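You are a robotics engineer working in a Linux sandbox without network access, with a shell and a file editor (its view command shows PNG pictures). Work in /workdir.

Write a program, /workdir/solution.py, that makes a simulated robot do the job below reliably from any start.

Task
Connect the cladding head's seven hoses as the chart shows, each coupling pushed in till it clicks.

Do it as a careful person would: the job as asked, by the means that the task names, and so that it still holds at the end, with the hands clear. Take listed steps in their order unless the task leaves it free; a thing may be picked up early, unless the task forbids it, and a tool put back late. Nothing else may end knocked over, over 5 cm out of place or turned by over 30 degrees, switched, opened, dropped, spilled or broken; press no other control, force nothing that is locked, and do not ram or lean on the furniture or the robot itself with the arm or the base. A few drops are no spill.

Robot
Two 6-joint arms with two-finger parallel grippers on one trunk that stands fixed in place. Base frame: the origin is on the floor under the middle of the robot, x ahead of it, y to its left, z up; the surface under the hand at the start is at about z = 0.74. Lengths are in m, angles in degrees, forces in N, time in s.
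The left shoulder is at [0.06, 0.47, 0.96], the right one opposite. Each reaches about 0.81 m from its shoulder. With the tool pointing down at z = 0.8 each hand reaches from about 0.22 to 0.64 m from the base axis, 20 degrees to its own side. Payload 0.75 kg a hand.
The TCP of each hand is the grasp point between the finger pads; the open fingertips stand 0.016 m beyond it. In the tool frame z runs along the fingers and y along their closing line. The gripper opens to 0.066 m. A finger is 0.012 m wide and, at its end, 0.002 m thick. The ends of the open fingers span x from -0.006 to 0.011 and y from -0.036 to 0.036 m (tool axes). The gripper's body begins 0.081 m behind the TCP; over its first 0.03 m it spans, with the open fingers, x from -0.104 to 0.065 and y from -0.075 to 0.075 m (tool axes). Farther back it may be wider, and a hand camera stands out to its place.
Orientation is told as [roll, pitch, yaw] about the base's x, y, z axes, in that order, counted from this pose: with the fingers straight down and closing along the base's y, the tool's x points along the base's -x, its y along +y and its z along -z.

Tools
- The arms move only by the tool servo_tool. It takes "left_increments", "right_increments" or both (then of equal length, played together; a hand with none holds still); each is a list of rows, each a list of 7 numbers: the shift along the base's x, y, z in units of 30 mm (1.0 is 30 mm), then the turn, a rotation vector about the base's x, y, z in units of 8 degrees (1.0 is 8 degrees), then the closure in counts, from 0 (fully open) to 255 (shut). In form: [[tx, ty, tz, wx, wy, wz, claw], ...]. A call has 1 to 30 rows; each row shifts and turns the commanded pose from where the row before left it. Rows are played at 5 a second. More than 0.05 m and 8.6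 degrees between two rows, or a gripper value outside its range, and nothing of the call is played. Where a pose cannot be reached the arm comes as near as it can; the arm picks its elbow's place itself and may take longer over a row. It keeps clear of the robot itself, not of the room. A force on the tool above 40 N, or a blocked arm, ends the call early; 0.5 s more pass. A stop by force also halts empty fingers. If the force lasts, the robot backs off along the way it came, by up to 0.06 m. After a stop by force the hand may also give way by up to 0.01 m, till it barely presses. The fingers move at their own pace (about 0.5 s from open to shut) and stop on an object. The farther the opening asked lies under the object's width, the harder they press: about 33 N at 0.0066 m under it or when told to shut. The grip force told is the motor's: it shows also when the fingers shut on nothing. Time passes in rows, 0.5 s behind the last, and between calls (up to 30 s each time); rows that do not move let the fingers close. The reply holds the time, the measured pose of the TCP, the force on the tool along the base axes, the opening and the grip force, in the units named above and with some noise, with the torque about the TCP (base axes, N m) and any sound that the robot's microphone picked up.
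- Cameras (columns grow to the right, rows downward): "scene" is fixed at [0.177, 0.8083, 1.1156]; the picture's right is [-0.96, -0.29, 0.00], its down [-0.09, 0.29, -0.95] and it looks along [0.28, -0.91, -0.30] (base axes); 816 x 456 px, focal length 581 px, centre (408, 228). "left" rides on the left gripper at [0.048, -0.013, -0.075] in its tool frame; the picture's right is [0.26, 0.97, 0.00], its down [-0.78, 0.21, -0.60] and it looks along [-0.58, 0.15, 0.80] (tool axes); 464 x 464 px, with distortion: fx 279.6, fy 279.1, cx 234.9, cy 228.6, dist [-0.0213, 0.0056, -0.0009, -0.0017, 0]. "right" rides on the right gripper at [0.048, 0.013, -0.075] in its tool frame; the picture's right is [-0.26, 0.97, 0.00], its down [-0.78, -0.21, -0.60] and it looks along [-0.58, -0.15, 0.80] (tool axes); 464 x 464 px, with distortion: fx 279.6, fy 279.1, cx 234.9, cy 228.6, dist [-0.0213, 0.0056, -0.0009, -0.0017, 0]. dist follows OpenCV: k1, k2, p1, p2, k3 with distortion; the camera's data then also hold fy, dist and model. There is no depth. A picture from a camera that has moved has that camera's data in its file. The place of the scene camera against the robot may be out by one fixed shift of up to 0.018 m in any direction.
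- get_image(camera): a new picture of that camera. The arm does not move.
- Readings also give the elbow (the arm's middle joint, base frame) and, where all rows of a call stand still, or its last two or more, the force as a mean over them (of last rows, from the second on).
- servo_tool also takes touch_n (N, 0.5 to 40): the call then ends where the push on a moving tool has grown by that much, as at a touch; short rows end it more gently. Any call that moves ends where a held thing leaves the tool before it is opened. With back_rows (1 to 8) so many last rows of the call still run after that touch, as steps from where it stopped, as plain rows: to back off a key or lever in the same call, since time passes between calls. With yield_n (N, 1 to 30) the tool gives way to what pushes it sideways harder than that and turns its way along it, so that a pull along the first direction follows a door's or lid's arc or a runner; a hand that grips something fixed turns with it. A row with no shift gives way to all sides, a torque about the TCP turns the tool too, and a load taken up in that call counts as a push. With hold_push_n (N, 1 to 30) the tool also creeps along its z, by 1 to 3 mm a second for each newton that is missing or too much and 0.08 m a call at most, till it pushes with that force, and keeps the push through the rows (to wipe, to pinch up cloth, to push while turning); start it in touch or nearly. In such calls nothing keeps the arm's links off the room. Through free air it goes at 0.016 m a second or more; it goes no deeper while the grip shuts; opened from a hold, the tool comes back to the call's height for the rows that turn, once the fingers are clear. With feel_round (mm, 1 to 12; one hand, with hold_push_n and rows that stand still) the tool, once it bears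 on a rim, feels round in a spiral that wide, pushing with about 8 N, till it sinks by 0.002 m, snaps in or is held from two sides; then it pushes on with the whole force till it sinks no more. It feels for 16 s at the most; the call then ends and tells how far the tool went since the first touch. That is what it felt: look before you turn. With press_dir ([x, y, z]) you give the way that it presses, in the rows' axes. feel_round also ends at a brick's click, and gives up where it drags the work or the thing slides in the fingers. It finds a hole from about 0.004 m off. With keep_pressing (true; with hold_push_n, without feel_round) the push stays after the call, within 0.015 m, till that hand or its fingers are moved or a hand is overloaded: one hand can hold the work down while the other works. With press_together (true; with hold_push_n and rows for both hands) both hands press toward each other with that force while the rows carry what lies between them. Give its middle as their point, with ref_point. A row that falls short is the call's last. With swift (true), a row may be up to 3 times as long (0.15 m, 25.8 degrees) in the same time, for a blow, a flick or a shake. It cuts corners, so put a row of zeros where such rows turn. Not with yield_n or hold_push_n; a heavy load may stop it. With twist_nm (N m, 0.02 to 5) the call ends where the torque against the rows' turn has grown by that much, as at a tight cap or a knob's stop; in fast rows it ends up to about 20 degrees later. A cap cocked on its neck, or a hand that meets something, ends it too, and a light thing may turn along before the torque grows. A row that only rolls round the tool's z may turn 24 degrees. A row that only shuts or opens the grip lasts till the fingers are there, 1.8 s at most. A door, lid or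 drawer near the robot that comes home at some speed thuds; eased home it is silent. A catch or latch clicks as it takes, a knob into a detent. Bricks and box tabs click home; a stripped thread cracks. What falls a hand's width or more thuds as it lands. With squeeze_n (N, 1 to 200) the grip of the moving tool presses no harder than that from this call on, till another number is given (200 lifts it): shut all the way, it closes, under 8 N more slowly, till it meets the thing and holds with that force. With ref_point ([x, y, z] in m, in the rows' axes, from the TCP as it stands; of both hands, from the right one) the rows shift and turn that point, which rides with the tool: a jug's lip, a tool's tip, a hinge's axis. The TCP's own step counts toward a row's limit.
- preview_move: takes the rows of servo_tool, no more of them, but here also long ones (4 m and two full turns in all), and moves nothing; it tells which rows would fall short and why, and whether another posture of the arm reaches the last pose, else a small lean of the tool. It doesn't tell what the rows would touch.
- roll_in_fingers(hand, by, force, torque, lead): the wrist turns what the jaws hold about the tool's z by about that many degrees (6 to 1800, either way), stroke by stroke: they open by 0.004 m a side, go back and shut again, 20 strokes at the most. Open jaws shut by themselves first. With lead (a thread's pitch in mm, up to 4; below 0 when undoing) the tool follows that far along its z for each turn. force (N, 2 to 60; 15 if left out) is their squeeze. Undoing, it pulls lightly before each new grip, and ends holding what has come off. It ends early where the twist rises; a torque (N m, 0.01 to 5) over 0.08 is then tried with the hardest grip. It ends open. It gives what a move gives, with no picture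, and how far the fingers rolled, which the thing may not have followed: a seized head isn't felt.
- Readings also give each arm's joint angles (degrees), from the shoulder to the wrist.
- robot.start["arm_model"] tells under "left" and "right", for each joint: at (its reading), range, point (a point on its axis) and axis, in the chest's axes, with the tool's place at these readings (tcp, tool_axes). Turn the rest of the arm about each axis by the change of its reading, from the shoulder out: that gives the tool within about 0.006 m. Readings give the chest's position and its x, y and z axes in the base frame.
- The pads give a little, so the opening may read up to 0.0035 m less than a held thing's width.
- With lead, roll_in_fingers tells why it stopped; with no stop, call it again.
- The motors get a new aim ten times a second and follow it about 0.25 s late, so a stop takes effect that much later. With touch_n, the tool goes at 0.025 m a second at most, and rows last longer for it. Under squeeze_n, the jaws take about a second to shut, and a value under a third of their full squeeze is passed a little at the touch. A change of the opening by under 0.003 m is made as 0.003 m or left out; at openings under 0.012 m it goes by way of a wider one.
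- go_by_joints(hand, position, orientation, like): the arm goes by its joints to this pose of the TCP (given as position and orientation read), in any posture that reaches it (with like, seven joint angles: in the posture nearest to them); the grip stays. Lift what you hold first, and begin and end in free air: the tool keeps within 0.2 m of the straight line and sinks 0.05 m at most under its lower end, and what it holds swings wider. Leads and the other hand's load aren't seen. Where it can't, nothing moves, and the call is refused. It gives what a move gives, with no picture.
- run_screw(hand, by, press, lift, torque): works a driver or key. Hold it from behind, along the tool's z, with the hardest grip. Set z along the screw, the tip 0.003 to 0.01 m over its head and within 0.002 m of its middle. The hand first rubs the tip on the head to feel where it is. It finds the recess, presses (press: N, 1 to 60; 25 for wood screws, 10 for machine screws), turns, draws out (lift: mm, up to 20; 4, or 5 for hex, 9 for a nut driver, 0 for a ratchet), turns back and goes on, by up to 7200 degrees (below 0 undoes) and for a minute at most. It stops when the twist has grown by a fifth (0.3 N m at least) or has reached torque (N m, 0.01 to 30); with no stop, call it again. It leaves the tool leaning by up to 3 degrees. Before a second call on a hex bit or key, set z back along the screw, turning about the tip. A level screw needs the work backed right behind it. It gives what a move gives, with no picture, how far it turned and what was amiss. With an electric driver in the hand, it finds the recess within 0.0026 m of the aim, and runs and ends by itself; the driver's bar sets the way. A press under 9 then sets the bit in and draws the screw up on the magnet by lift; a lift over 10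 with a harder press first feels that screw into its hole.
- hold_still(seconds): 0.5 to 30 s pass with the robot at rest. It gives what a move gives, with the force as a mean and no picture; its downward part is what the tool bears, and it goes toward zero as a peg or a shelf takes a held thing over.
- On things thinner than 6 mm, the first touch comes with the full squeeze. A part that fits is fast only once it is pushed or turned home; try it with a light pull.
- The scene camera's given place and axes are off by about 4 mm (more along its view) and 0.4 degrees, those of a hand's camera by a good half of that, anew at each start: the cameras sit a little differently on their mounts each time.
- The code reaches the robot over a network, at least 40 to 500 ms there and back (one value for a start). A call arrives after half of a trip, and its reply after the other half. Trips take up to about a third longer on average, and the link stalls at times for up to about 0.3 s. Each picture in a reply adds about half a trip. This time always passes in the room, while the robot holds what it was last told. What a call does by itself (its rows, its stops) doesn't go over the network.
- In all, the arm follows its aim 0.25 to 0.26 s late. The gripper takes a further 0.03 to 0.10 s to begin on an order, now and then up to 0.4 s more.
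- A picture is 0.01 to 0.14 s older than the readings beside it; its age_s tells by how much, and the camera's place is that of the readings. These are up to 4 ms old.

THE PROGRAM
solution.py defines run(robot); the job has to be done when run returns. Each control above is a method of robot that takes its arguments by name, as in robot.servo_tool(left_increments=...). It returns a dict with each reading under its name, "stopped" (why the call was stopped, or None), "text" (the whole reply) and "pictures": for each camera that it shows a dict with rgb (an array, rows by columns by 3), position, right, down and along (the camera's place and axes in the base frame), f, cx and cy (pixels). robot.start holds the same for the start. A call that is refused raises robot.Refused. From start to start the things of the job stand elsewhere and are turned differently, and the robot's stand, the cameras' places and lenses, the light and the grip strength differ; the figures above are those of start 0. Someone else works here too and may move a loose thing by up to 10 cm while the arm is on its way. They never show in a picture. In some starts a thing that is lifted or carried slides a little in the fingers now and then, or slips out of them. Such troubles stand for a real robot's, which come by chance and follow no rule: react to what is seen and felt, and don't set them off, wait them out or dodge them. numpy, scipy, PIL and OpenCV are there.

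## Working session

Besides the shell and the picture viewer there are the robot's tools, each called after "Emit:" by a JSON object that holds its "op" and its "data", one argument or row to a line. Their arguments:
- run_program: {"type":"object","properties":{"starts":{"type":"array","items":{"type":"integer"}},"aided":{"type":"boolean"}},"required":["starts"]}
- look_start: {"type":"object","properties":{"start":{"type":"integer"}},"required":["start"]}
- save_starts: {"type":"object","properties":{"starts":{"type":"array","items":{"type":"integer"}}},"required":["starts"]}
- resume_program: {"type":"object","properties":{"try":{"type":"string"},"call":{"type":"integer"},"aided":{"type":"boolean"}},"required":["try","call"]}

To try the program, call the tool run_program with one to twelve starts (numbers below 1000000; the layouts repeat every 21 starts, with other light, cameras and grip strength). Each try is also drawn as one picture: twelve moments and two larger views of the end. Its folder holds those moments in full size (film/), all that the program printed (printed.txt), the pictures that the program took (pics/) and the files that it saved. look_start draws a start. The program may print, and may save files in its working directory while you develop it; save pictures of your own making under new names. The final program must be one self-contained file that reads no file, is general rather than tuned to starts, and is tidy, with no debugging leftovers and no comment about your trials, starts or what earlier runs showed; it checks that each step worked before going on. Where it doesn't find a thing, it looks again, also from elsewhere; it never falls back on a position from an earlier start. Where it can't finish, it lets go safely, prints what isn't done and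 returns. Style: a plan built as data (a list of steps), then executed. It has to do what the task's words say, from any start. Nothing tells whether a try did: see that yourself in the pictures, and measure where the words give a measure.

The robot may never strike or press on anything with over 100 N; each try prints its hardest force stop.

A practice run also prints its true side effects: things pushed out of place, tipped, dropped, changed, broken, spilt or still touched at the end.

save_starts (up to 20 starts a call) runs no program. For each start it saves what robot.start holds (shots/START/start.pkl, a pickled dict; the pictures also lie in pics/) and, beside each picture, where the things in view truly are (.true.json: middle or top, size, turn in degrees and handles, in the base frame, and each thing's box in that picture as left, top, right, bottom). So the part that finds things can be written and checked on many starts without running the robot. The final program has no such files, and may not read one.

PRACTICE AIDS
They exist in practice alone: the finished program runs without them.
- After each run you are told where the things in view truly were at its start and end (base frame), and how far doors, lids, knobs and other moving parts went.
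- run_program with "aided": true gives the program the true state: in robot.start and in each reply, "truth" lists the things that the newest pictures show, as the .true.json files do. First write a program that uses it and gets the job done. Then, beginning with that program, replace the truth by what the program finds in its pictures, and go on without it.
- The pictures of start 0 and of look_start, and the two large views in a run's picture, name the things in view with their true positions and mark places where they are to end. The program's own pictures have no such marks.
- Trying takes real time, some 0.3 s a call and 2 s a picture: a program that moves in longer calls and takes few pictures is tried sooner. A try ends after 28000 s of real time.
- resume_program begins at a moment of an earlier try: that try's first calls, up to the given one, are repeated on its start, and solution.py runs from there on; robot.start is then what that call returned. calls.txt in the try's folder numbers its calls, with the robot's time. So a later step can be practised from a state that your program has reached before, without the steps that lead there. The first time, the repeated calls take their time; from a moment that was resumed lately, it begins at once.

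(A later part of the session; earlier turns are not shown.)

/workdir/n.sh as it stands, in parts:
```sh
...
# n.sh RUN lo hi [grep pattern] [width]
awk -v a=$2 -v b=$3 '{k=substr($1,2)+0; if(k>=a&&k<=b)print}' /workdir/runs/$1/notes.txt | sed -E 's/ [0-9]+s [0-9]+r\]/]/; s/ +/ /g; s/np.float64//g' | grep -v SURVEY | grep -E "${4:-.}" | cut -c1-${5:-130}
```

Emit:
{"op": "run_program", "data": {
  "starts": [210,214,216,217,218,219,221,227,229,211,220,213],
  "aided": true
}}

```text
start 210: the program ran to its end; ended at 1029 s after 962 calls; force stops 0; side effects: none; picture: runs/030_start210/film.png
truly, at the start (base frame, m): white hose middle [0.355, 0.31, 0.744]; white hose coupling middle [0.48, 0.326, 0.747], turned -95.0 degrees; white hose coupling middle [0.475, 0.272, 0.747], turned -95.0 degrees; white hose middle [0.382, 0.116, 0.748]; white hose coupling middle [0.43, 0.228, 0.747], turned -33.0 degrees; white hose coupling middle [0.443, 0.222, 0.747], turned -21.0 degrees; white hose middle [0.331, 0.006, 0.744]; white hose coupling middle [0.45, -0.034, 0.747], turned -121.0 degrees; white hose coupling middle [0.423, -0.081, 0.747], turned -121.0 degrees; white hose middle [0.352, -0.303, 0.744]; white hose coupling middle [0.462, -0.249, 0.747], turned -70.0 degrees; white hose coupling middle [0.48, -0.299, 0.747], turned -70.0 degrees; blue hose middle [0.29, -0.142, 0.744]; blue hose coupling middle [0.415, -0.136, 0.747], turned -100.0 degrees; blue hose coupling middle [0.406, -0.189, 0.747], turned -100.0 degrees; red hose middle [0.274, -0.379, 0.744]
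truly, at the end (base frame, m): white hose middle [0.427, 0.147, 0.76]; white hose coupling middle [0.533, 0.27, 0.778], turned -89.0 degrees; white hose coupling middle [0.532, 0.027, 0.778], turned -92.0 degrees; white hose middle [0.417, 0.074, 0.765]; white hose coupling middle [0.533, -0.012, 0.778], turned 89.0 degrees; white hose coupling middle [0.533, 0.156, 0.778], turned 91.0 degrees; white hose middle [0.437, 0.091, 0.76]; white hose coupling middle [0.533, 0.232, 0.778], turned -89.0 degrees; white hose coupling middle [0.533, -0.049, 0.778], turned -92.0 degrees; white hose middle [0.414, 0.133, 0.762]; white hose coupling middle [0.533, 0.194, 0.778], turned -89.0 degrees; white hose coupling middle [0.533, 0.063, 0.778], turned -88.0 degrees; blue hose middle [0.416, -0.172, 0.76]; blue hose coupling middle [0.532, -0.088, 0.778], turned -89.0 degrees; red hose middle [0.416, -0.212, 0.765]; red hose coupling middle [0.532, -0.126, 0.777], turned -91.0 degrees
All seven hoses are connected.

start 214: the program ran to its end; ended at 1257 s after 1004 calls; force stops 0; side effects: none; picture: runs/030_start214/film.png
truly, at the start (base frame, m): white hose middle [0.289, 0.357, 0.744]; white hose coupling middle [0.415, 0.352, 0.747], turned -105.0 degrees; white hose coupling middle [0.401, 0.299, 0.747], turned -105.0 degrees; white hose middle [0.384, 0.165, 0.744]; white hose coupling middle [0.491, 0.232, 0.747], turned -70.0 degrees; white hose coupling middle [0.509, 0.181, 0.747], turned -70.0 degrees; white hose middle [0.339, -0.072, 0.748]; white hose coupling middle [0.464, -0.051, 0.747], turned 106.0 degrees; white hose coupling middle [0.453, -0.074, 0.749], turned 75.0 degrees; white hose middle [0.294, -0.164, 0.744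]; white hose coupling middle [0.418, -0.18, 0.747], turned -110.0 degrees; white hose coupling middle [0.4, -0.231, 0.747], turned -110.0 degrees; blue hose middle [0.384, -0.161, 0.745]; blue hose coupling middle [0.506, -0.133, 0.747], turned -93.0 degrees; blue hose coupling middle [0.503, -0.187, 0.747], turned -93.0 degrees; red hose middle [0.371, -0.42, 0.744]
truly, at the end (base frame, m): white hose middle [0.428, 0.198, 0.761]; white hose coupling middle [0.533, 0.32, 0.778], turned -88.0 degrees; white hose coupling middle [0.533, 0.076, 0.778], turned -91.0 degrees; white hose middle [0.437, 0.141, 0.76]; white hose coupling middle [0.533, 0.0, 0.778], turned -92.0 degrees; white hose middle [0.417, 0.122, 0.764]; white hose coupling middle [0.533, 0.038, 0.778], turned 89.0 degrees; white hose middle [0.413, 0.179, 0.764]; white hose coupling middle [0.532, 0.114, 0.778], turned -90.0 degrees; blue hose middle [0.417, -0.125, 0.764]; blue hose coupling middle [0.533, -0.038, 0.778], turned -89.0 degrees; blue hose coupling middle [0.533, -0.206, 0.778], turned -91.0 degrees; red hose middle [0.416, -0.159, 0.764]; red hose coupling middle [0.533, -0.076, 0.778], turned -89.0 degrees; red hose coupling middle [0.533, -0.244, 0.778], turned -90.0 degrees; green hose middle [0.417, -0.197, 0.76]
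All seven hoses are connected.

start 216: the program ran to its end; ended at 1316 s after 1034 calls; force stops 0; side effects: none; picture: runs/030_start216/film.png
truly, at the start (base frame, m): white hose middle [0.272, 0.176, 0.746]; white hose coupling middle [0.385, 0.228, 0.747], turned -78.0 degrees; white hose coupling middle [0.4, 0.173, 0.747], turned -80.0 degrees; white hose middle [0.339, 0.214, 0.744]; white hose coupling middle [0.463, 0.235, 0.747], turned -93.0 degrees; white hose coupling middle [0.46, 0.183, 0.747], turned -93.0 degrees; white hose middle [0.34, -0.073, 0.744]; white hose coupling middle [0.461, -0.038, 0.747], turned -86.0 degrees; white hose coupling middle [0.464, -0.092, 0.747], turned -86.0 degrees; white hose middle [0.3, -0.271, 0.744]; white hose coupling middle [0.418, -0.229, 0.747], turned -83.0 degrees; white hose coupling middle [0.425, -0.283, 0.747], turned -83.0 degrees; blue hose middle [0.389, -0.169, 0.744]; blue hose coupling middle [0.515, -0.167, 0.747], turned -101.0 degrees; blue hose coupling middle [0.505, -0.22, 0.747], turned -101.0 degrees; red hose middle [0.316, -0.348, 0.744]
truly, at the end (base frame, m): white hose middle [0.428, 0.148, 0.763]; white hose coupling middle [0.533, 0.027, 0.778], turned 88.0 degrees; white hose coupling middle [0.533, 0.27, 0.778], turned 91.0 degrees; white hose middle [0.436, 0.091, 0.761]; white hose coupling middle [0.533, -0.049, 0.778], turned -92.0 degrees; white hose middle [0.416, 0.073, 0.76]; white hose coupling middle [0.533, 0.156, 0.778], turned -89.0 degrees; white hose coupling middle [0.532, -0.011, 0.778], turned -91.0 degrees; white hose middle [0.423, 0.126, 0.772]; white hose coupling middle [0.532, 0.064, 0.778], turned -89.0 degrees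; blue hose middle [0.417, -0.172, 0.76]; blue hose coupling middle [0.533, -0.088, 0.778], turned -89.0 degrees; blue hose coupling middle [0.533, -0.256, 0.778], turned -91.0 degrees; red hose middle [0.428, -0.211, 0.774]; red hose coupling middle [0.533, -0.294, 0.778], turned -92.0 degrees; red hose coupling middle [0.533, -0.126, 0.778], turned -89.0 degrees
All seven hoses are connected.

start 217: the program ran to its end; ended at 991 s after 894 calls; force stops 0; side effects: none; picture: runs/030_start217/film.png
truly, at the start (base frame, m): white hose middle [0.422, 0.346, 0.744]; white hose coupling middle [0.54, 0.301, 0.747], turned -123.0 degrees; white hose coupling middle [0.511, 0.256, 0.747], turned -123.0 degrees; white hose middle [0.264, 0.073, 0.744]; white hose coupling middle [0.39, 0.061, 0.747], turned -108.0 degrees; white hose coupling middle [0.373, 0.009, 0.747], turned -108.0 degrees; white hose middle [0.362, -0.121, 0.745]; white hose coupling middle [0.476, -0.086, 0.747], turned -89.0 degrees; white hose coupling middle [0.491, -0.13, 0.747], turned -83.0 degrees; white hose middle [0.359, -0.358, 0.744]; white hose coupling middle [0.465, -0.297, 0.747], turned -66.0 degrees; white hose coupling middle [0.486, -0.347, 0.747], turned -66.0 degrees; blue hose middle [0.302, -0.203, 0.744]; blue hose coupling middle [0.419, -0.156, 0.747], turned -81.0 degrees; blue hose coupling middle [0.428, -0.21, 0.747], turned -81.0 degrees; red hose middle [0.319, -0.468, 0.744]
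truly, at the end (base frame, m): white hose middle [0.428, 0.098, 0.76]; white hose coupling middle [0.533, 0.22, 0.778], turned -89.0 degrees; white hose coupling middle [0.533, -0.024, 0.778], turned -91.0 degrees; white hose middle [0.417, 0.023, 0.761]; white hose coupling middle [0.533, 0.106, 0.778], turned -90.0 degrees; white hose coupling middle [0.533, -0.062, 0.778], turned -91.0 degrees; white hose middle [0.436, 0.041, 0.76]; white hose coupling middle [0.533, 0.182, 0.778], turned -88.0 degrees; white hose coupling middle [0.531, -0.099, 0.778], turned -92.0 degrees; white hose middle [0.426, 0.087, 0.767]; white hose coupling middle [0.533, 0.015, 0.778], turned -92.0 degrees; white hose coupling middle [0.533, 0.144, 0.778], turned -89.0 degrees; blue hose middle [0.416, -0.222, 0.762]; blue hose coupling middle [0.533, -0.138, 0.778], turned -88.0 degrees; blue hose coupling middle [0.533, -0.306, 0.778], turned -91.0 degrees; red hose middle [0.416, -0.26, 0.764]
All seven hoses are connected.

start 218: the program ran to its end; ended at 1126 s after 908 calls; force stops 0; side effects: none; picture: runs/030_start218/film.png
truly, at the start (base frame, m): white hose middle [0.284, 0.338, 0.744]; white hose coupling middle [0.406, 0.366, 0.747], turned -90.0 degrees; white hose coupling middle [0.407, 0.312, 0.747], turned -90.0 degrees; white hose middle [0.361, 0.187, 0.744]; white hose coupling middle [0.479, 0.231, 0.747], turned -82.0 degrees; white hose coupling middle [0.487, 0.178, 0.747], turned -82.0 degrees; white hose middle [0.398, 0.076, 0.744]; white hose coupling middle [0.52, 0.043, 0.747], turned -117.0 degrees; white hose coupling middle [0.495, -0.005, 0.747], turned -117.0 degrees; white hose middle [0.315, -0.215,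 0.745]; white hose coupling middle [0.444, -0.201, 0.747], turned -96.0 degrees; white hose coupling middle [0.428, -0.267, 0.747], turned -99.0 degrees; blue hose middle [0.352, -0.026, 0.744]; blue hose coupling middle [0.474, -0.059, 0.747], turned -118.0 degrees; blue hose coupling middle [0.449, -0.107, 0.747], turned -117.0 degrees; red hose middle [0.395, -0.233, 0.747]
truly, at the end (base frame, m): white hose middle [0.43, 0.122, 0.766]; white hose coupling middle [0.532, 0.039, 0.778], turned -92.0 degrees; white hose coupling middle [0.533, 0.206, 0.778], turned -89.0 degrees; white hose middle [0.437, 0.141, 0.76]; white hose coupling middle [0.533, 0.282, 0.778], turned -88.0 degrees; white hose coupling middle [0.533, 0.001, 0.778], turned -92.0 degrees; white hose middle [0.428, 0.197, 0.759]; white hose coupling middle [0.533, 0.32, 0.778], turned -88.0 degrees; white hose coupling middle [0.533, 0.077, 0.778], turned -92.0 degrees; white hose middle [0.424, 0.181, 0.766]; white hose coupling middle [0.533, 0.115, 0.778], turned -91.0 degrees; white hose coupling middle [0.533, 0.244, 0.778], turned -90.0 degrees; blue hose middle [0.417, -0.121, 0.761]; blue hose coupling middle [0.532, -0.038, 0.778], turned -90.0 degrees; blue hose coupling middle [0.533, -0.206, 0.778], turned -91.0 degrees; red hose middle [0.416, -0.159, 0.763]
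All seven hoses are connected.

start 219: the program ran to its end; ended at 1076 s after 976 calls; force stops 0; side effects: none; picture: runs/030_start219/film.png
truly, at the start (base frame, m): white hose middle [0.304, 0.386, 0.744]; white hose coupling middle [0.427, 0.409, 0.747], turned -92.0 degrees; white hose coupling middle [0.425, 0.355, 0.747], turned -92.0 degrees; white hose middle [0.309, 0.272, 0.744]; white hose coupling middle [0.424, 0.321, 0.747], turned -79.0 degrees; white hose coupling middle [0.434, 0.268, 0.747], turned -79.0 degrees; white hose middle [0.325, 0.009, 0.744]; white hose coupling middle [0.441, 0.057, 0.747], turned -80.0 degrees; white hose coupling middle [0.45, 0.004, 0.747], turned -80.0 degrees; white hose middle [0.325, -0.107, 0.744]; white hose coupling middle [0.449, -0.126, 0.747], turned -111.0 degrees; white hose coupling middle [0.43, -0.176, 0.747], turned -111.0 degrees; blue hose middle [0.398, 0.008, 0.75]; blue hose coupling middle [0.52, -0.016, 0.747], turned -115.0 degrees; blue hose coupling middle [0.497, -0.065, 0.747], turned -115.0 degrees; red hose middle [0.349, -0.227, 0.744]
truly, at the end (base frame, m): white hose middle [0.427, 0.249, 0.76]; white hose coupling middle [0.533, 0.37, 0.778], turned -89.0 degrees; white hose coupling middle [0.533, 0.127, 0.778], turned -91.0 degrees; white hose middle [0.437, 0.19, 0.76]; white hose coupling middle [0.533, 0.332, 0.778], turned -89.0 degrees; white hose coupling middle [0.533, 0.051, 0.778], turned -92.0 degrees; white hose middle [0.417, 0.172, 0.761]; white hose coupling middle [0.533, 0.256, 0.778], turned -89.0 degrees; white hose coupling middle [0.533, 0.089, 0.778], turned -91.0 degrees; white hose middle [0.413, 0.231, 0.762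]; white hose coupling middle [0.533, 0.294, 0.778], turned -90.0 degrees; white hose coupling middle [0.532, 0.164, 0.778], turned -90.0 degrees; blue hose middle [0.416, -0.073, 0.765]; blue hose coupling middle [0.532, 0.012, 0.778], turned -88.0 degrees; blue hose coupling middle [0.533, -0.156, 0.778], turned -91.0 degrees; red hose middle [0.416, -0.107, 0.767]
All seven hoses are connected.

start 221: the program ran to its end; ended at 1368 s after 1046 calls; force stops 1, the hardest at 42 N; side effects: none; picture: runs/030_start221/film.png
truly, at the start (base frame, m): white hose middle [0.321, 0.271, 0.746]; white hose coupling middle [0.411, 0.363, 0.747], turned -55.0 degrees; white hose middle [0.334, 0.205, 0.745]; white hose coupling middle [0.453, 0.245, 0.747], turned -83.0 degrees; white hose coupling middle [0.459, 0.195, 0.747], turned -83.0 degrees; white hose middle [0.404, -0.057, 0.75]; white hose coupling middle [0.497, 0.027, 0.747], turned -64.0 degrees; white hose coupling middle [0.52, -0.022, 0.747], turned -64.0 degrees; white hose middle [0.366, -0.165, 0.744]; white hose coupling middle [0.49, -0.185, 0.747], turned -111.0 degrees; white hose coupling middle [0.47, -0.235, 0.747], turned -111.0 degrees; blue hose middle [0.305, -0.028, 0.744]; blue hose coupling middle [0.427, -0.058, 0.747], turned -116.0 degrees; blue hose coupling middle [0.403, -0.107, 0.747], turned -116.0 degrees; red hose middle [0.386, -0.349, 0.744]; red hose coupling middle [0.5, -0.296, 0.747], turned -78.0 degrees
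truly, at the end (base frame, m): white hose middle [0.427, 0.196, 0.761]; white hose coupling middle [0.533, 0.319, 0.778], turned -88.0 degrees; white hose coupling middle [0.533, 0.077, 0.778], turned -92.0 degrees; white hose middle [0.416, 0.12, 0.765]; white hose coupling middle [0.533, 0.206, 0.778], turned -89.0 degrees; white hose coupling middle [0.532, 0.038, 0.778], turned -91.0 degrees; white hose middle [0.435, 0.14, 0.763]; white hose coupling middle [0.533, 0.281, 0.778], turned -88.0 degrees; white hose coupling middle [0.533, 0.001, 0.778], turned -92.0 degrees; white hose middle [0.413, 0.179, 0.765]; white hose coupling middle [0.533, 0.244, 0.778], turned -90.0 degrees; white hose coupling middle [0.533, 0.114, 0.778], turned -90.0 degrees; blue hose middle [0.416, -0.122, 0.763]; blue hose coupling middle [0.533, -0.038, 0.778], turned -89.0 degrees; red hose middle [0.416, -0.159, 0.765]; red hose coupling middle [0.533, -0.076, 0.778], turned -91.0 degrees
All seven hoses are connected.

start 227: the program ran to its end; ended at 1248 s after 1016 calls; force stops 0; side effects: none; picture: runs/030_start227/film.png
truly, at the start (base frame, m): white hose middle [0.386, 0.269, 0.744]; white hose coupling middle [0.479, 0.352, 0.747], turned -63.0 degrees; white hose coupling middle [0.508, 0.306, 0.747], turned -60.0 degrees; white hose middle [0.323, 0.238, 0.746]; white hose coupling middle [0.449, 0.228, 0.747], turned -105.0 degrees; white hose coupling middle [0.435, 0.185, 0.747], turned -102.0 degrees; white hose middle [0.365, 0.043, 0.746]; white hose coupling middle [0.486, 0.023, 0.747], turned -112.0 degrees; white hose coupling middle [0.473, -0.023, 0.747], turned -111.0 degrees; white hose middle [0.294, -0.221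, 0.744]; white hose coupling middle [0.409, -0.169, 0.747], turned -78.0 degrees; white hose coupling middle [0.42, -0.222, 0.747], turned -78.0 degrees; blue hose middle [0.394, -0.09, 0.744]; blue hose coupling middle [0.514, -0.129, 0.747], turned -120.0 degrees; blue hose coupling middle [0.487, -0.175, 0.747], turned -120.0 degrees; red hose middle [0.469, -0.451, 0.744]
truly, at the end (base frame, m): white hose middle [0.436, 0.14, 0.761]; white hose coupling middle [0.533, 0.281, 0.778], turned -88.0 degrees; white hose coupling middle [0.533, 0.001, 0.778], turned -92.0 degrees; white hose middle [0.416, 0.121, 0.762]; white hose coupling middle [0.533, 0.206, 0.778], turned -89.0 degrees; white hose coupling middle [0.533, 0.038, 0.778], turned -91.0 degrees; white hose middle [0.427, 0.196, 0.762]; white hose coupling middle [0.533, 0.32, 0.778], turned -88.0 degrees; white hose coupling middle [0.533, 0.076, 0.778], turned -92.0 degrees; white hose middle [0.424, 0.178, 0.767]; white hose coupling middle [0.533, 0.114, 0.778], turned -89.0 degrees; white hose coupling middle [0.533, 0.244, 0.778], turned -89.0 degrees; blue hose middle [0.416, -0.122, 0.762]; blue hose coupling middle [0.532, -0.038, 0.778], turned -89.0 degrees; blue hose coupling middle [0.533, -0.206, 0.778], turned -91.0 degrees; red hose middle [0.416, -0.159, 0.763]
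All seven hoses are connected.

start 229: the program ran to its end; ended at 1385 s after 1063 calls; force stops 1, the hardest at 49 N; side effects: none; picture: runs/030_start229/film.png
truly, at the start (base frame, m): white hose middle [0.389, 0.408, 0.744]; white hose coupling middle [0.502, 0.463, 0.747], turned -76.0 degrees; white hose coupling middle [0.515, 0.411, 0.747], turned -76.0 degrees; white hose middle [0.299, 0.334, 0.744]; white hose coupling middle [0.424, 0.351, 0.747], turned -92.0 degrees; white hose coupling middle [0.419, 0.299, 0.747], turned -95.0 degrees; white hose middle [0.303, 0.109, 0.744]; white hose coupling middle [0.426, 0.105, 0.747], turned -102.0 degrees; white hose coupling middle [0.422, 0.085, 0.747], turned -89.0 degrees; white hose middle [0.287, -0.062, 0.744]; white hose coupling middle [0.411, -0.082, 0.747], turned -112.0 degrees; white hose coupling middle [0.392, -0.133, 0.747], turned -112.0 degrees; blue hose middle [0.333, 0.035, 0.744]; blue hose coupling middle [0.458, 0.029, 0.747], turned -105.0 degrees; blue hose coupling middle [0.444, -0.023, 0.747], turned -105.0 degrees; red hose middle [0.34, -0.205, 0.744]
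truly, at the end (base frame, m): white hose middle [0.436, 0.241, 0.761]; white hose coupling middle [0.533, 0.381, 0.778], turned -88.0 degrees; white hose coupling middle [0.533, 0.1, 0.778], turned -92.0 degrees; white hose middle [0.417, 0.223, 0.763]; white hose coupling middle [0.533, 0.306, 0.778], turned -89.0 degrees; white hose coupling middle [0.533, 0.138, 0.778], turned -90.0 degrees; white hose middle [0.427, 0.3, 0.763]; white hose coupling middle [0.532, 0.419, 0.778], turned -88.0 degrees; white hose middle [0.414, 0.272, 0.773]; white hose coupling middle [0.533, 0.344, 0.778], turned -90.0 degrees; white hose coupling middle [0.533, 0.214, 0.778], turned -89.0 degrees; blue hose middle [0.416, -0.022, 0.762]; blue hose coupling middle [0.533, 0.062, 0.778], turned -89.0 degrees; blue hose coupling middle [0.533, -0.106, 0.778], turned -90.0 degrees; red hose middle [0.416, -0.059, 0.763]; red hose coupling middle [0.532, 0.024, 0.778], turned -88.0 degrees
All seven hoses are connected.

start 211: the program ran to its end; ended at 1427 s after 1086 calls; force stops 0; side effects: none; picture: runs/030_start211/film.png
truly, at the start (base frame, m): white hose middle [0.296, 0.316, 0.745]; white hose coupling middle [0.386, 0.388, 0.749], turned 138.0 degrees; white hose coupling middle [0.414, 0.352, 0.747], turned 102.0 degrees; white hose middle [0.375, 0.238, 0.744]; white hose coupling middle [0.501, 0.238, 0.747], turned -101.0 degrees; white hose coupling middle [0.489, 0.185, 0.747], turned -103.0 degrees; white hose middle [0.297, 0.02, 0.744]; white hose coupling middle [0.42, 0.049, 0.747], turned -89.0 degrees; white hose coupling middle [0.421, -0.005, 0.747], turned -89.0 degrees; white hose middle [0.317, -0.174, 0.744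]; white hose coupling middle [0.437, -0.21, 0.747], turned -119.0 degrees; white hose coupling middle [0.411, -0.257, 0.747], turned -119.0 degrees; blue hose middle [0.365, -0.069, 0.744]; blue hose coupling middle [0.489, -0.046, 0.747], turned -92.0 degrees; blue hose coupling middle [0.487, -0.1, 0.747], turned -92.0 degrees; red hose middle [0.39, -0.306, 0.744]
truly, at the end (base frame, m): white hose middle [0.417, 0.123, 0.763]; white hose coupling middle [0.533, 0.038, 0.778], turned 89.0 degrees; white hose coupling middle [0.533, 0.206, 0.778], turned 90.0 degrees; white hose middle [0.436, 0.14, 0.761]; white hose coupling middle [0.533, 0.282, 0.778], turned -89.0 degrees; white hose coupling middle [0.532, 0.001, 0.778], turned -93.0 degrees; white hose middle [0.428, 0.198, 0.76]; white hose coupling middle [0.533, 0.32, 0.778], turned -89.0 degrees; white hose coupling middle [0.533, 0.076, 0.778], turned -91.0 degrees; white hose middle [0.42, 0.184, 0.774]; white hose coupling middle [0.533, 0.114, 0.778], turned -91.0 degrees; white hose coupling middle [0.533, 0.244, 0.778], turned 91.0 degrees; blue hose middle [0.416, -0.122, 0.764]; blue hose coupling middle [0.532, -0.038, 0.778], turned -88.0 degrees; blue hose coupling middle [0.533, -0.206, 0.778], turned -90.0 degrees; red hose middle [0.417, -0.165, 0.764]
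All seven hoses are connected.

start 220: the program ran to its end; ended at 1083 s after 894 calls; force stops 0; side effects: none; picture: runs/030_start220/film.png
truly, at the start (base frame, m): white hose middle [0.356, 0.267, 0.744]; white hose coupling middle [0.48, 0.243, 0.747], turned -113.0 degrees; white hose coupling middle [0.458, 0.193, 0.747], turned -113.0 degrees; white hose middle [0.271, 0.171, 0.744]; white hose coupling middle [0.394, 0.145, 0.747], turned -115.0 degrees; white hose coupling middle [0.372, 0.095, 0.747], turned -115.0 degrees; white hose middle [0.349, -0.113, 0.744]; white hose coupling middle [0.464, -0.064, 0.747], turned -80.0 degrees; white hose coupling middle [0.474, -0.117, 0.747], turned -80.0 degrees; white hose middle [0.325, -0.382, 0.744]; white hose coupling middle [0.417, -0.295, 0.747], turned -61.0 degrees; white hose coupling middle [0.445, -0.341, 0.747], turned -57.0 degrees; blue hose middle [0.371, -0.273, 0.744]; blue hose coupling middle [0.469, -0.195, 0.747], turned -64.0 degrees; blue hose coupling middle [0.493, -0.243, 0.747], turned -64.0 degrees; red hose middle [0.3, -0.469, 0.745]
truly, at the end (base frame, m): white hose middle [0.427, 0.092, 0.761]; white hose coupling middle [0.533, -0.024, 0.778], turned -92.0 degrees; white hose middle [0.416, 0.024, 0.762]; white hose coupling middle [0.533, 0.106, 0.778], turned -88.0 degrees; white hose coupling middle [0.533, -0.062, 0.778], turned -91.0 degrees; white hose middle [0.436, 0.041, 0.761]; white hose coupling middle [0.533, -0.099, 0.778], turned -92.0 degrees; white hose middle [0.414, 0.076, 0.766]; white hose coupling middle [0.533, 0.014, 0.778], turned 91.0 degrees; white hose coupling middle [0.533, 0.144, 0.778], turned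 90.0 degrees; blue hose middle [0.416, -0.222, 0.762]; blue hose coupling middle [0.533, -0.138, 0.778], turned -89.0 degrees; blue hose coupling middle [0.533, -0.306, 0.778], turned -91.0 degrees; red hose middle [0.416, -0.26, 0.767]; red hose coupling middle [0.533, -0.344, 0.777], turned 89.0 degrees; red hose coupling middle [0.533, -0.176, 0.778], turned 91.0 degrees
All seven hoses are connected.

start 213: the program ran to its end; ended at 1138 s after 1042 calls; force stops 0; side effects: none; picture: runs/030_start213/film.png
truly, at the start (base frame, m): white hose middle [0.372, 0.37, 0.744]; white hose coupling middle [0.468, 0.445, 0.747], turned -57.0 degrees; white hose coupling middle [0.497, 0.399, 0.747], turned -57.0 degrees; white hose middle [0.325, 0.282, 0.745]; white hose coupling middle [0.424, 0.359, 0.747], turned -62.0 degrees; white hose coupling middle [0.429, 0.339, 0.747], turned -46.0 degrees; white hose middle [0.307, 0.074, 0.744]; white hose coupling middle [0.425, 0.112, 0.747], turned -82.0 degrees; white hose coupling middle [0.426, 0.097, 0.747], turned -68.0 degrees; white hose middle [0.361, -0.063, 0.744]; white hose coupling middle [0.488, -0.084, 0.747], turned -117.0 degrees; white hose coupling middle [0.463, -0.132, 0.747], turned -118.0 degrees; blue hose middle [0.282, -0.033, 0.749]; blue hose coupling middle [0.4, -0.008, 0.747], turned 111.0 degrees; blue hose coupling middle [0.4, -0.035, 0.747], turned 79.0 degrees; red hose middle [0.278, -0.239, 0.744]
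truly, at the end (base frame, m): white hose middle [0.437, 0.246, 0.76]; white hose coupling middle [0.533, 0.382, 0.778], turned -88.0 degrees; white hose coupling middle [0.533, 0.1, 0.778], turned -91.0 degrees; white hose middle [0.428, 0.298, 0.764]; white hose coupling middle [0.533, 0.176, 0.778], turned 88.0 degrees; white hose coupling middle [0.533, 0.42, 0.778], turned 91.0 degrees; white hose middle [0.416, 0.223, 0.761]; white hose coupling middle [0.533, 0.306, 0.778], turned -89.0 degrees; white hose coupling middle [0.533, 0.138, 0.778], turned -91.0 degrees; white hose middle [0.424, 0.282, 0.768]; white hose coupling middle [0.533, 0.214, 0.778], turned -90.0 degrees; white hose coupling middle [0.533, 0.344, 0.778], turned -89.0 degrees; blue hose middle [0.417, -0.021, 0.764]; blue hose coupling middle [0.533, -0.106, 0.778], turned 89.0 degrees; blue hose coupling middle [0.533, 0.062, 0.778], turned 91.0 degrees; red hose middle [0.416, -0.058, 0.764]
All seven hoses are connected.
```

```bash
cd /workdir; for d in runs/030*; do echo "== $d entries: $(grep -c 'entered? True' $d/notes.txt) ok / $(grep -c 'entered? False' $d/notes.txt) no; snaps $(grep -c 'heard: snap' $d/notes.txt)"; grep -E "TROUBLE|AGAIN|SHIFT|EMPTY|>> stopped|thud|heard: [^s]" $d/notes.txt | grep -v "it sank" | sed -E 's/ [0-9]+s [0-9]+r\]/]/' | cut -c1-110; done; for s in 221 229; do grep -B7 -A3 "passed its limit" runs/030_start$s/notes.txt | sed -E 's/ [0-9]+s [0-9]+r\]/]/; s/ +/ /g' | cut -c1-130 | head -14; done
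```

```text
== runs/030_start210 entries: 14 ok / 2 no; snaps 14
== runs/030_start211 entries: 14 ok / 5 no; snaps 14
[190] TROUBLE the coupling has shifted too far in the fingers
[196] EMPTY ARGON
[632] TROUBLE a plugged hose lies over the coupling
== runs/030_start213 entries: 15 ok / 0 no; snaps 15
[54]    >> None ['heard: thud']
[98] TROUBLE the hose's free end can't be taken up
[122] AGAIN GAS -1
[137]    >> None ['heard: pop']
[738] TROUBLE no loose blue coupling can be taken up
[762] SHIFT left [0.3222 0.0319 0.756 ] -50
== runs/030_start214 entries: 14 ok / 1 no; snaps 14
[435] TROUBLE the fingers can't get at the coupling
[732] TROUBLE a plugged hose lies over the coupling
== runs/030_start216 entries: 14 ok / 1 no; snaps 14
[681] TROUBLE no loose blue coupling can be taken up
[705] SHIFT right [ 0.3189 -0.1367  0.756 ] 57
[873] TROUBLE a plugged hose lies over the coupling
== runs/030_start217 entries: 14 ok / 3 no; snaps 14
== runs/030_start218 entries: 14 ok / 1 no; snaps 14
== runs/030_start219 entries: 14 ok / 3 no; snaps 14
== runs/030_start220 entries: 14 ok / 0 no; snaps 14
[508] TROUBLE the coupling has shifted too far in the fingers
[550]    >> None ['heard: thud']
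== runs/030_start221 entries: 14 ok / 1 no; snaps 14
[324] TROUBLE the coupling has shifted too far in the fingers
[530]    >> stopped in row 4 (left hand): the force on the tool passed its limit at 42 N (the readings are fro
[562] TROUBLE the coupling has shifted too far in the fingers
== runs/030_start227 entries: 14 ok / 1 no; snaps 14
[429]    >> stopped in row 8 (left hand): the held thing left the tool; the commanded pose is now the measured
[429] TROUBLE stopped in row 8 (left hand): the held thing left the tool; the commanded pose is now the measur
[679]    >> stopped in row 6 (left hand): the held thing left the tool; the commanded pose is now the measured
[679] TROUBLE stopped in row 6 (left hand): the held thing left the tool; the commanded pose is now the measur
== runs/030_start229 entries: 14 ok / 3 no; snaps 14
[411]    >> stopped in row 5 (left hand): the force on the tool passed its limit at 49 N (the readings are fro
[411] TROUBLE stopped in row 5 (left hand): the force on the tool passed its limit at 49 N (the readings are f
[456] TROUBLE the coupling has shifted too far in the fingers
[608]    >> stopped in row 1 (left hand): the held thing left the tool; the commanded pose is now the measured
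[608] TROUBLE stopped in row 1 (left hand): the held thing left the tool; the commanded pose is now the measur
[649]    >> stopped in row 7 (left hand): the arm was blocked; the commanded pose is now the measured one ['st
[649] TROUBLE stopped in row 7 (left hand): the arm was blocked; the commanded pose is now the measured one
[523] regrip 0.0043 [ 3.8 -4.5 -0.4]
[524] push [1.4 0.3 3.4] [-8.3 3.5 -0.4] spare 16.7 
[525] push [4.7 0.9 1.9] [-14.9 2.5 1.1] spare 11.0 
[526] push [ 6. -1.4 1. ] [-17.5 4. 1.8] spare 7.3 
[527] push [ 6.2 -1.7 0.7] [-22.5 4.3 3.1] spare 3.0 
[528] rock [8.8 1.1 0.7] [-22.5 2.5 4. ] spare 4.1 
[529] push [10. -0.6 0.8] [-29.4 6.8 5.7] spare 1.0 
[530] >> stopped in row 4 (left hand): the force on the tool passed its limit at 42 N (the readings are from after the stop); the 
[530] rock [ 7.9 -2.7 1.7] [-5.5 4.5 1. ] spare 18.1 snap
[532] PLUGGED C
[544] SURVEY [535, 537, 539, 540, 542, 544]
[397] SURVEY [388, 390, 392, 393, 395, 397]
[397] FIRST white 4 left side -1 curl -1 giver left cost 1.5 at [0.4422 0.3478 0.7467] of 4
[400] close [0.441 0.3479 0.7463] -0.02 0.86
[402] close [0.4413 0.3479 0.7462] -0.01 0.86
[402] take left white [0.4408 0.3479 0.747 ] -7 slope -0.0 score 0.84 hold 0.03 0.009 0.015
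[407] down [ 2.1 -0.1 1.8] [-0.7 2.6 7.3]
[409] held 0.014 [-27.3 -1.2 18.3] [-0.987 -0.001 0.164] 0.73 1.0
[411] >> stopped in row 5 (left hand): the force on the tool passed its limit at 49 N (the readings are from after the stop); the 
[411] TROUBLE stopped in row 5 (left hand): the force on the tool passed its limit at 49 N (the readings are from after the stop);
[437] SURVEY [414, 416, 418, 420, 422, 424, 427, 429, 431, 433, 435, 437]
[437] FIRST white C left side 1 curl 1 giver left cost -1.1 at [0.4562 0.2768 0.7468] of 4
[440] close [0.4552 0.277 0.7467] -0.01 0.85
```

```bash
cd /workdir && ls && wc -l parts/*.py && ls runs | tail -30
```

```text
__pycache__
build.py
dev.py
devhook.py
dv.py
ev.sh
exp6.py
exp7.py
exp8.py
exp9.py
explib.py
lint.py
mont.py
n.sh
old
parts
pics
res.sh
resume.py
runs
shots
sol.py
solution.py
start0
t_b.py
t_blk.py
t_blk2.py
t_c.py
t_c2.py
t_c3.py
t_cal.py
t_cov.py
t_curl.py
t_e2.py
t_e3.py
t_e4.py
t_e5.py
t_end.py
t_ent.py
t_held.py
t_held2.py
t_land.py
t_m.py
t_p.py
t_r.py
t_s.py
t_snap.py
t_stat.py
t_trk.py
t_v.py
tmp
  124 parts/p00_head.py
  112 parts/p10_model.py
  126 parts/p20_chart.py
  107 parts/p30_ports.py
  262 parts/p40_couplings.py
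  121 parts/p45_bench.py
  175 parts/p50_hand.py
   53 parts/p55_grasp.py
  201 parts/p60_cell.py
  284 parts/p70_handling.py
  206 parts/p80_plugging.py
  265 parts/p90_plan.py
 2036 total
028_start17
028_start18
028_start19
028_start4
028_start5
028_start7
029_start1
029_start10
029_start12
029_start13
029_start14
029_start15
029_start16
029_start18
029_start2
029_start20
029_start3
029_start5
030_start210
030_start211
030_start213
030_start214
030_start216
030_start217
030_start218
030_start219
030_start220
030_start221
030_start227
030_start229
```

```bash
cd /workdir && cat n.sh && ./n.sh 030_start229 395 420 "" 220
```

```text
#!/bin/bash
# n.sh RUN lo hi [grep pattern] [width]
awk -v a=$2 -v b=$3 '{k=substr($1,2)+0; if(k>=a&&k<=b)print}' /workdir/runs/$1/notes.txt | sed -E 's/ [0-9]+s [0-9]+r\]/]/; s/ +/ /g; s/np.float64//g' | grep -v SURVEY | grep -E "${4:-.}" | cut -c1-${5:-130}
[397] FIRST white 4 left side -1 curl -1 giver left cost 1.5 at [0.4422 0.3478 0.7467] of 4
[400] close [0.441 0.3479 0.7463] -0.02 0.86
[402] close [0.4413 0.3479 0.7462] -0.01 0.86
[402] take left white [0.4408 0.3479 0.747 ] -7 slope -0.0 score 0.84 hold 0.03 0.009 0.015
[407] down [ 2.1 -0.1 1.8] [-0.7 2.6 7.3]
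[409] held 0.014 [-27.3 -1.2 18.3] [-0.987 -0.001 0.164] 0.73 1.0
[411] >> stopped in row 5 (left hand): the force on the tool passed its limit at 49 N (the readings are from after the stop); the commanded pose is now the measured one ['stopped in row 5 (left hand): the force on the to
[411] TROUBLE stopped in row 5 (left hand): the force on the tool passed its limit at 49 N (the readings are from after the stop); the commanded pose is now the measured one
```

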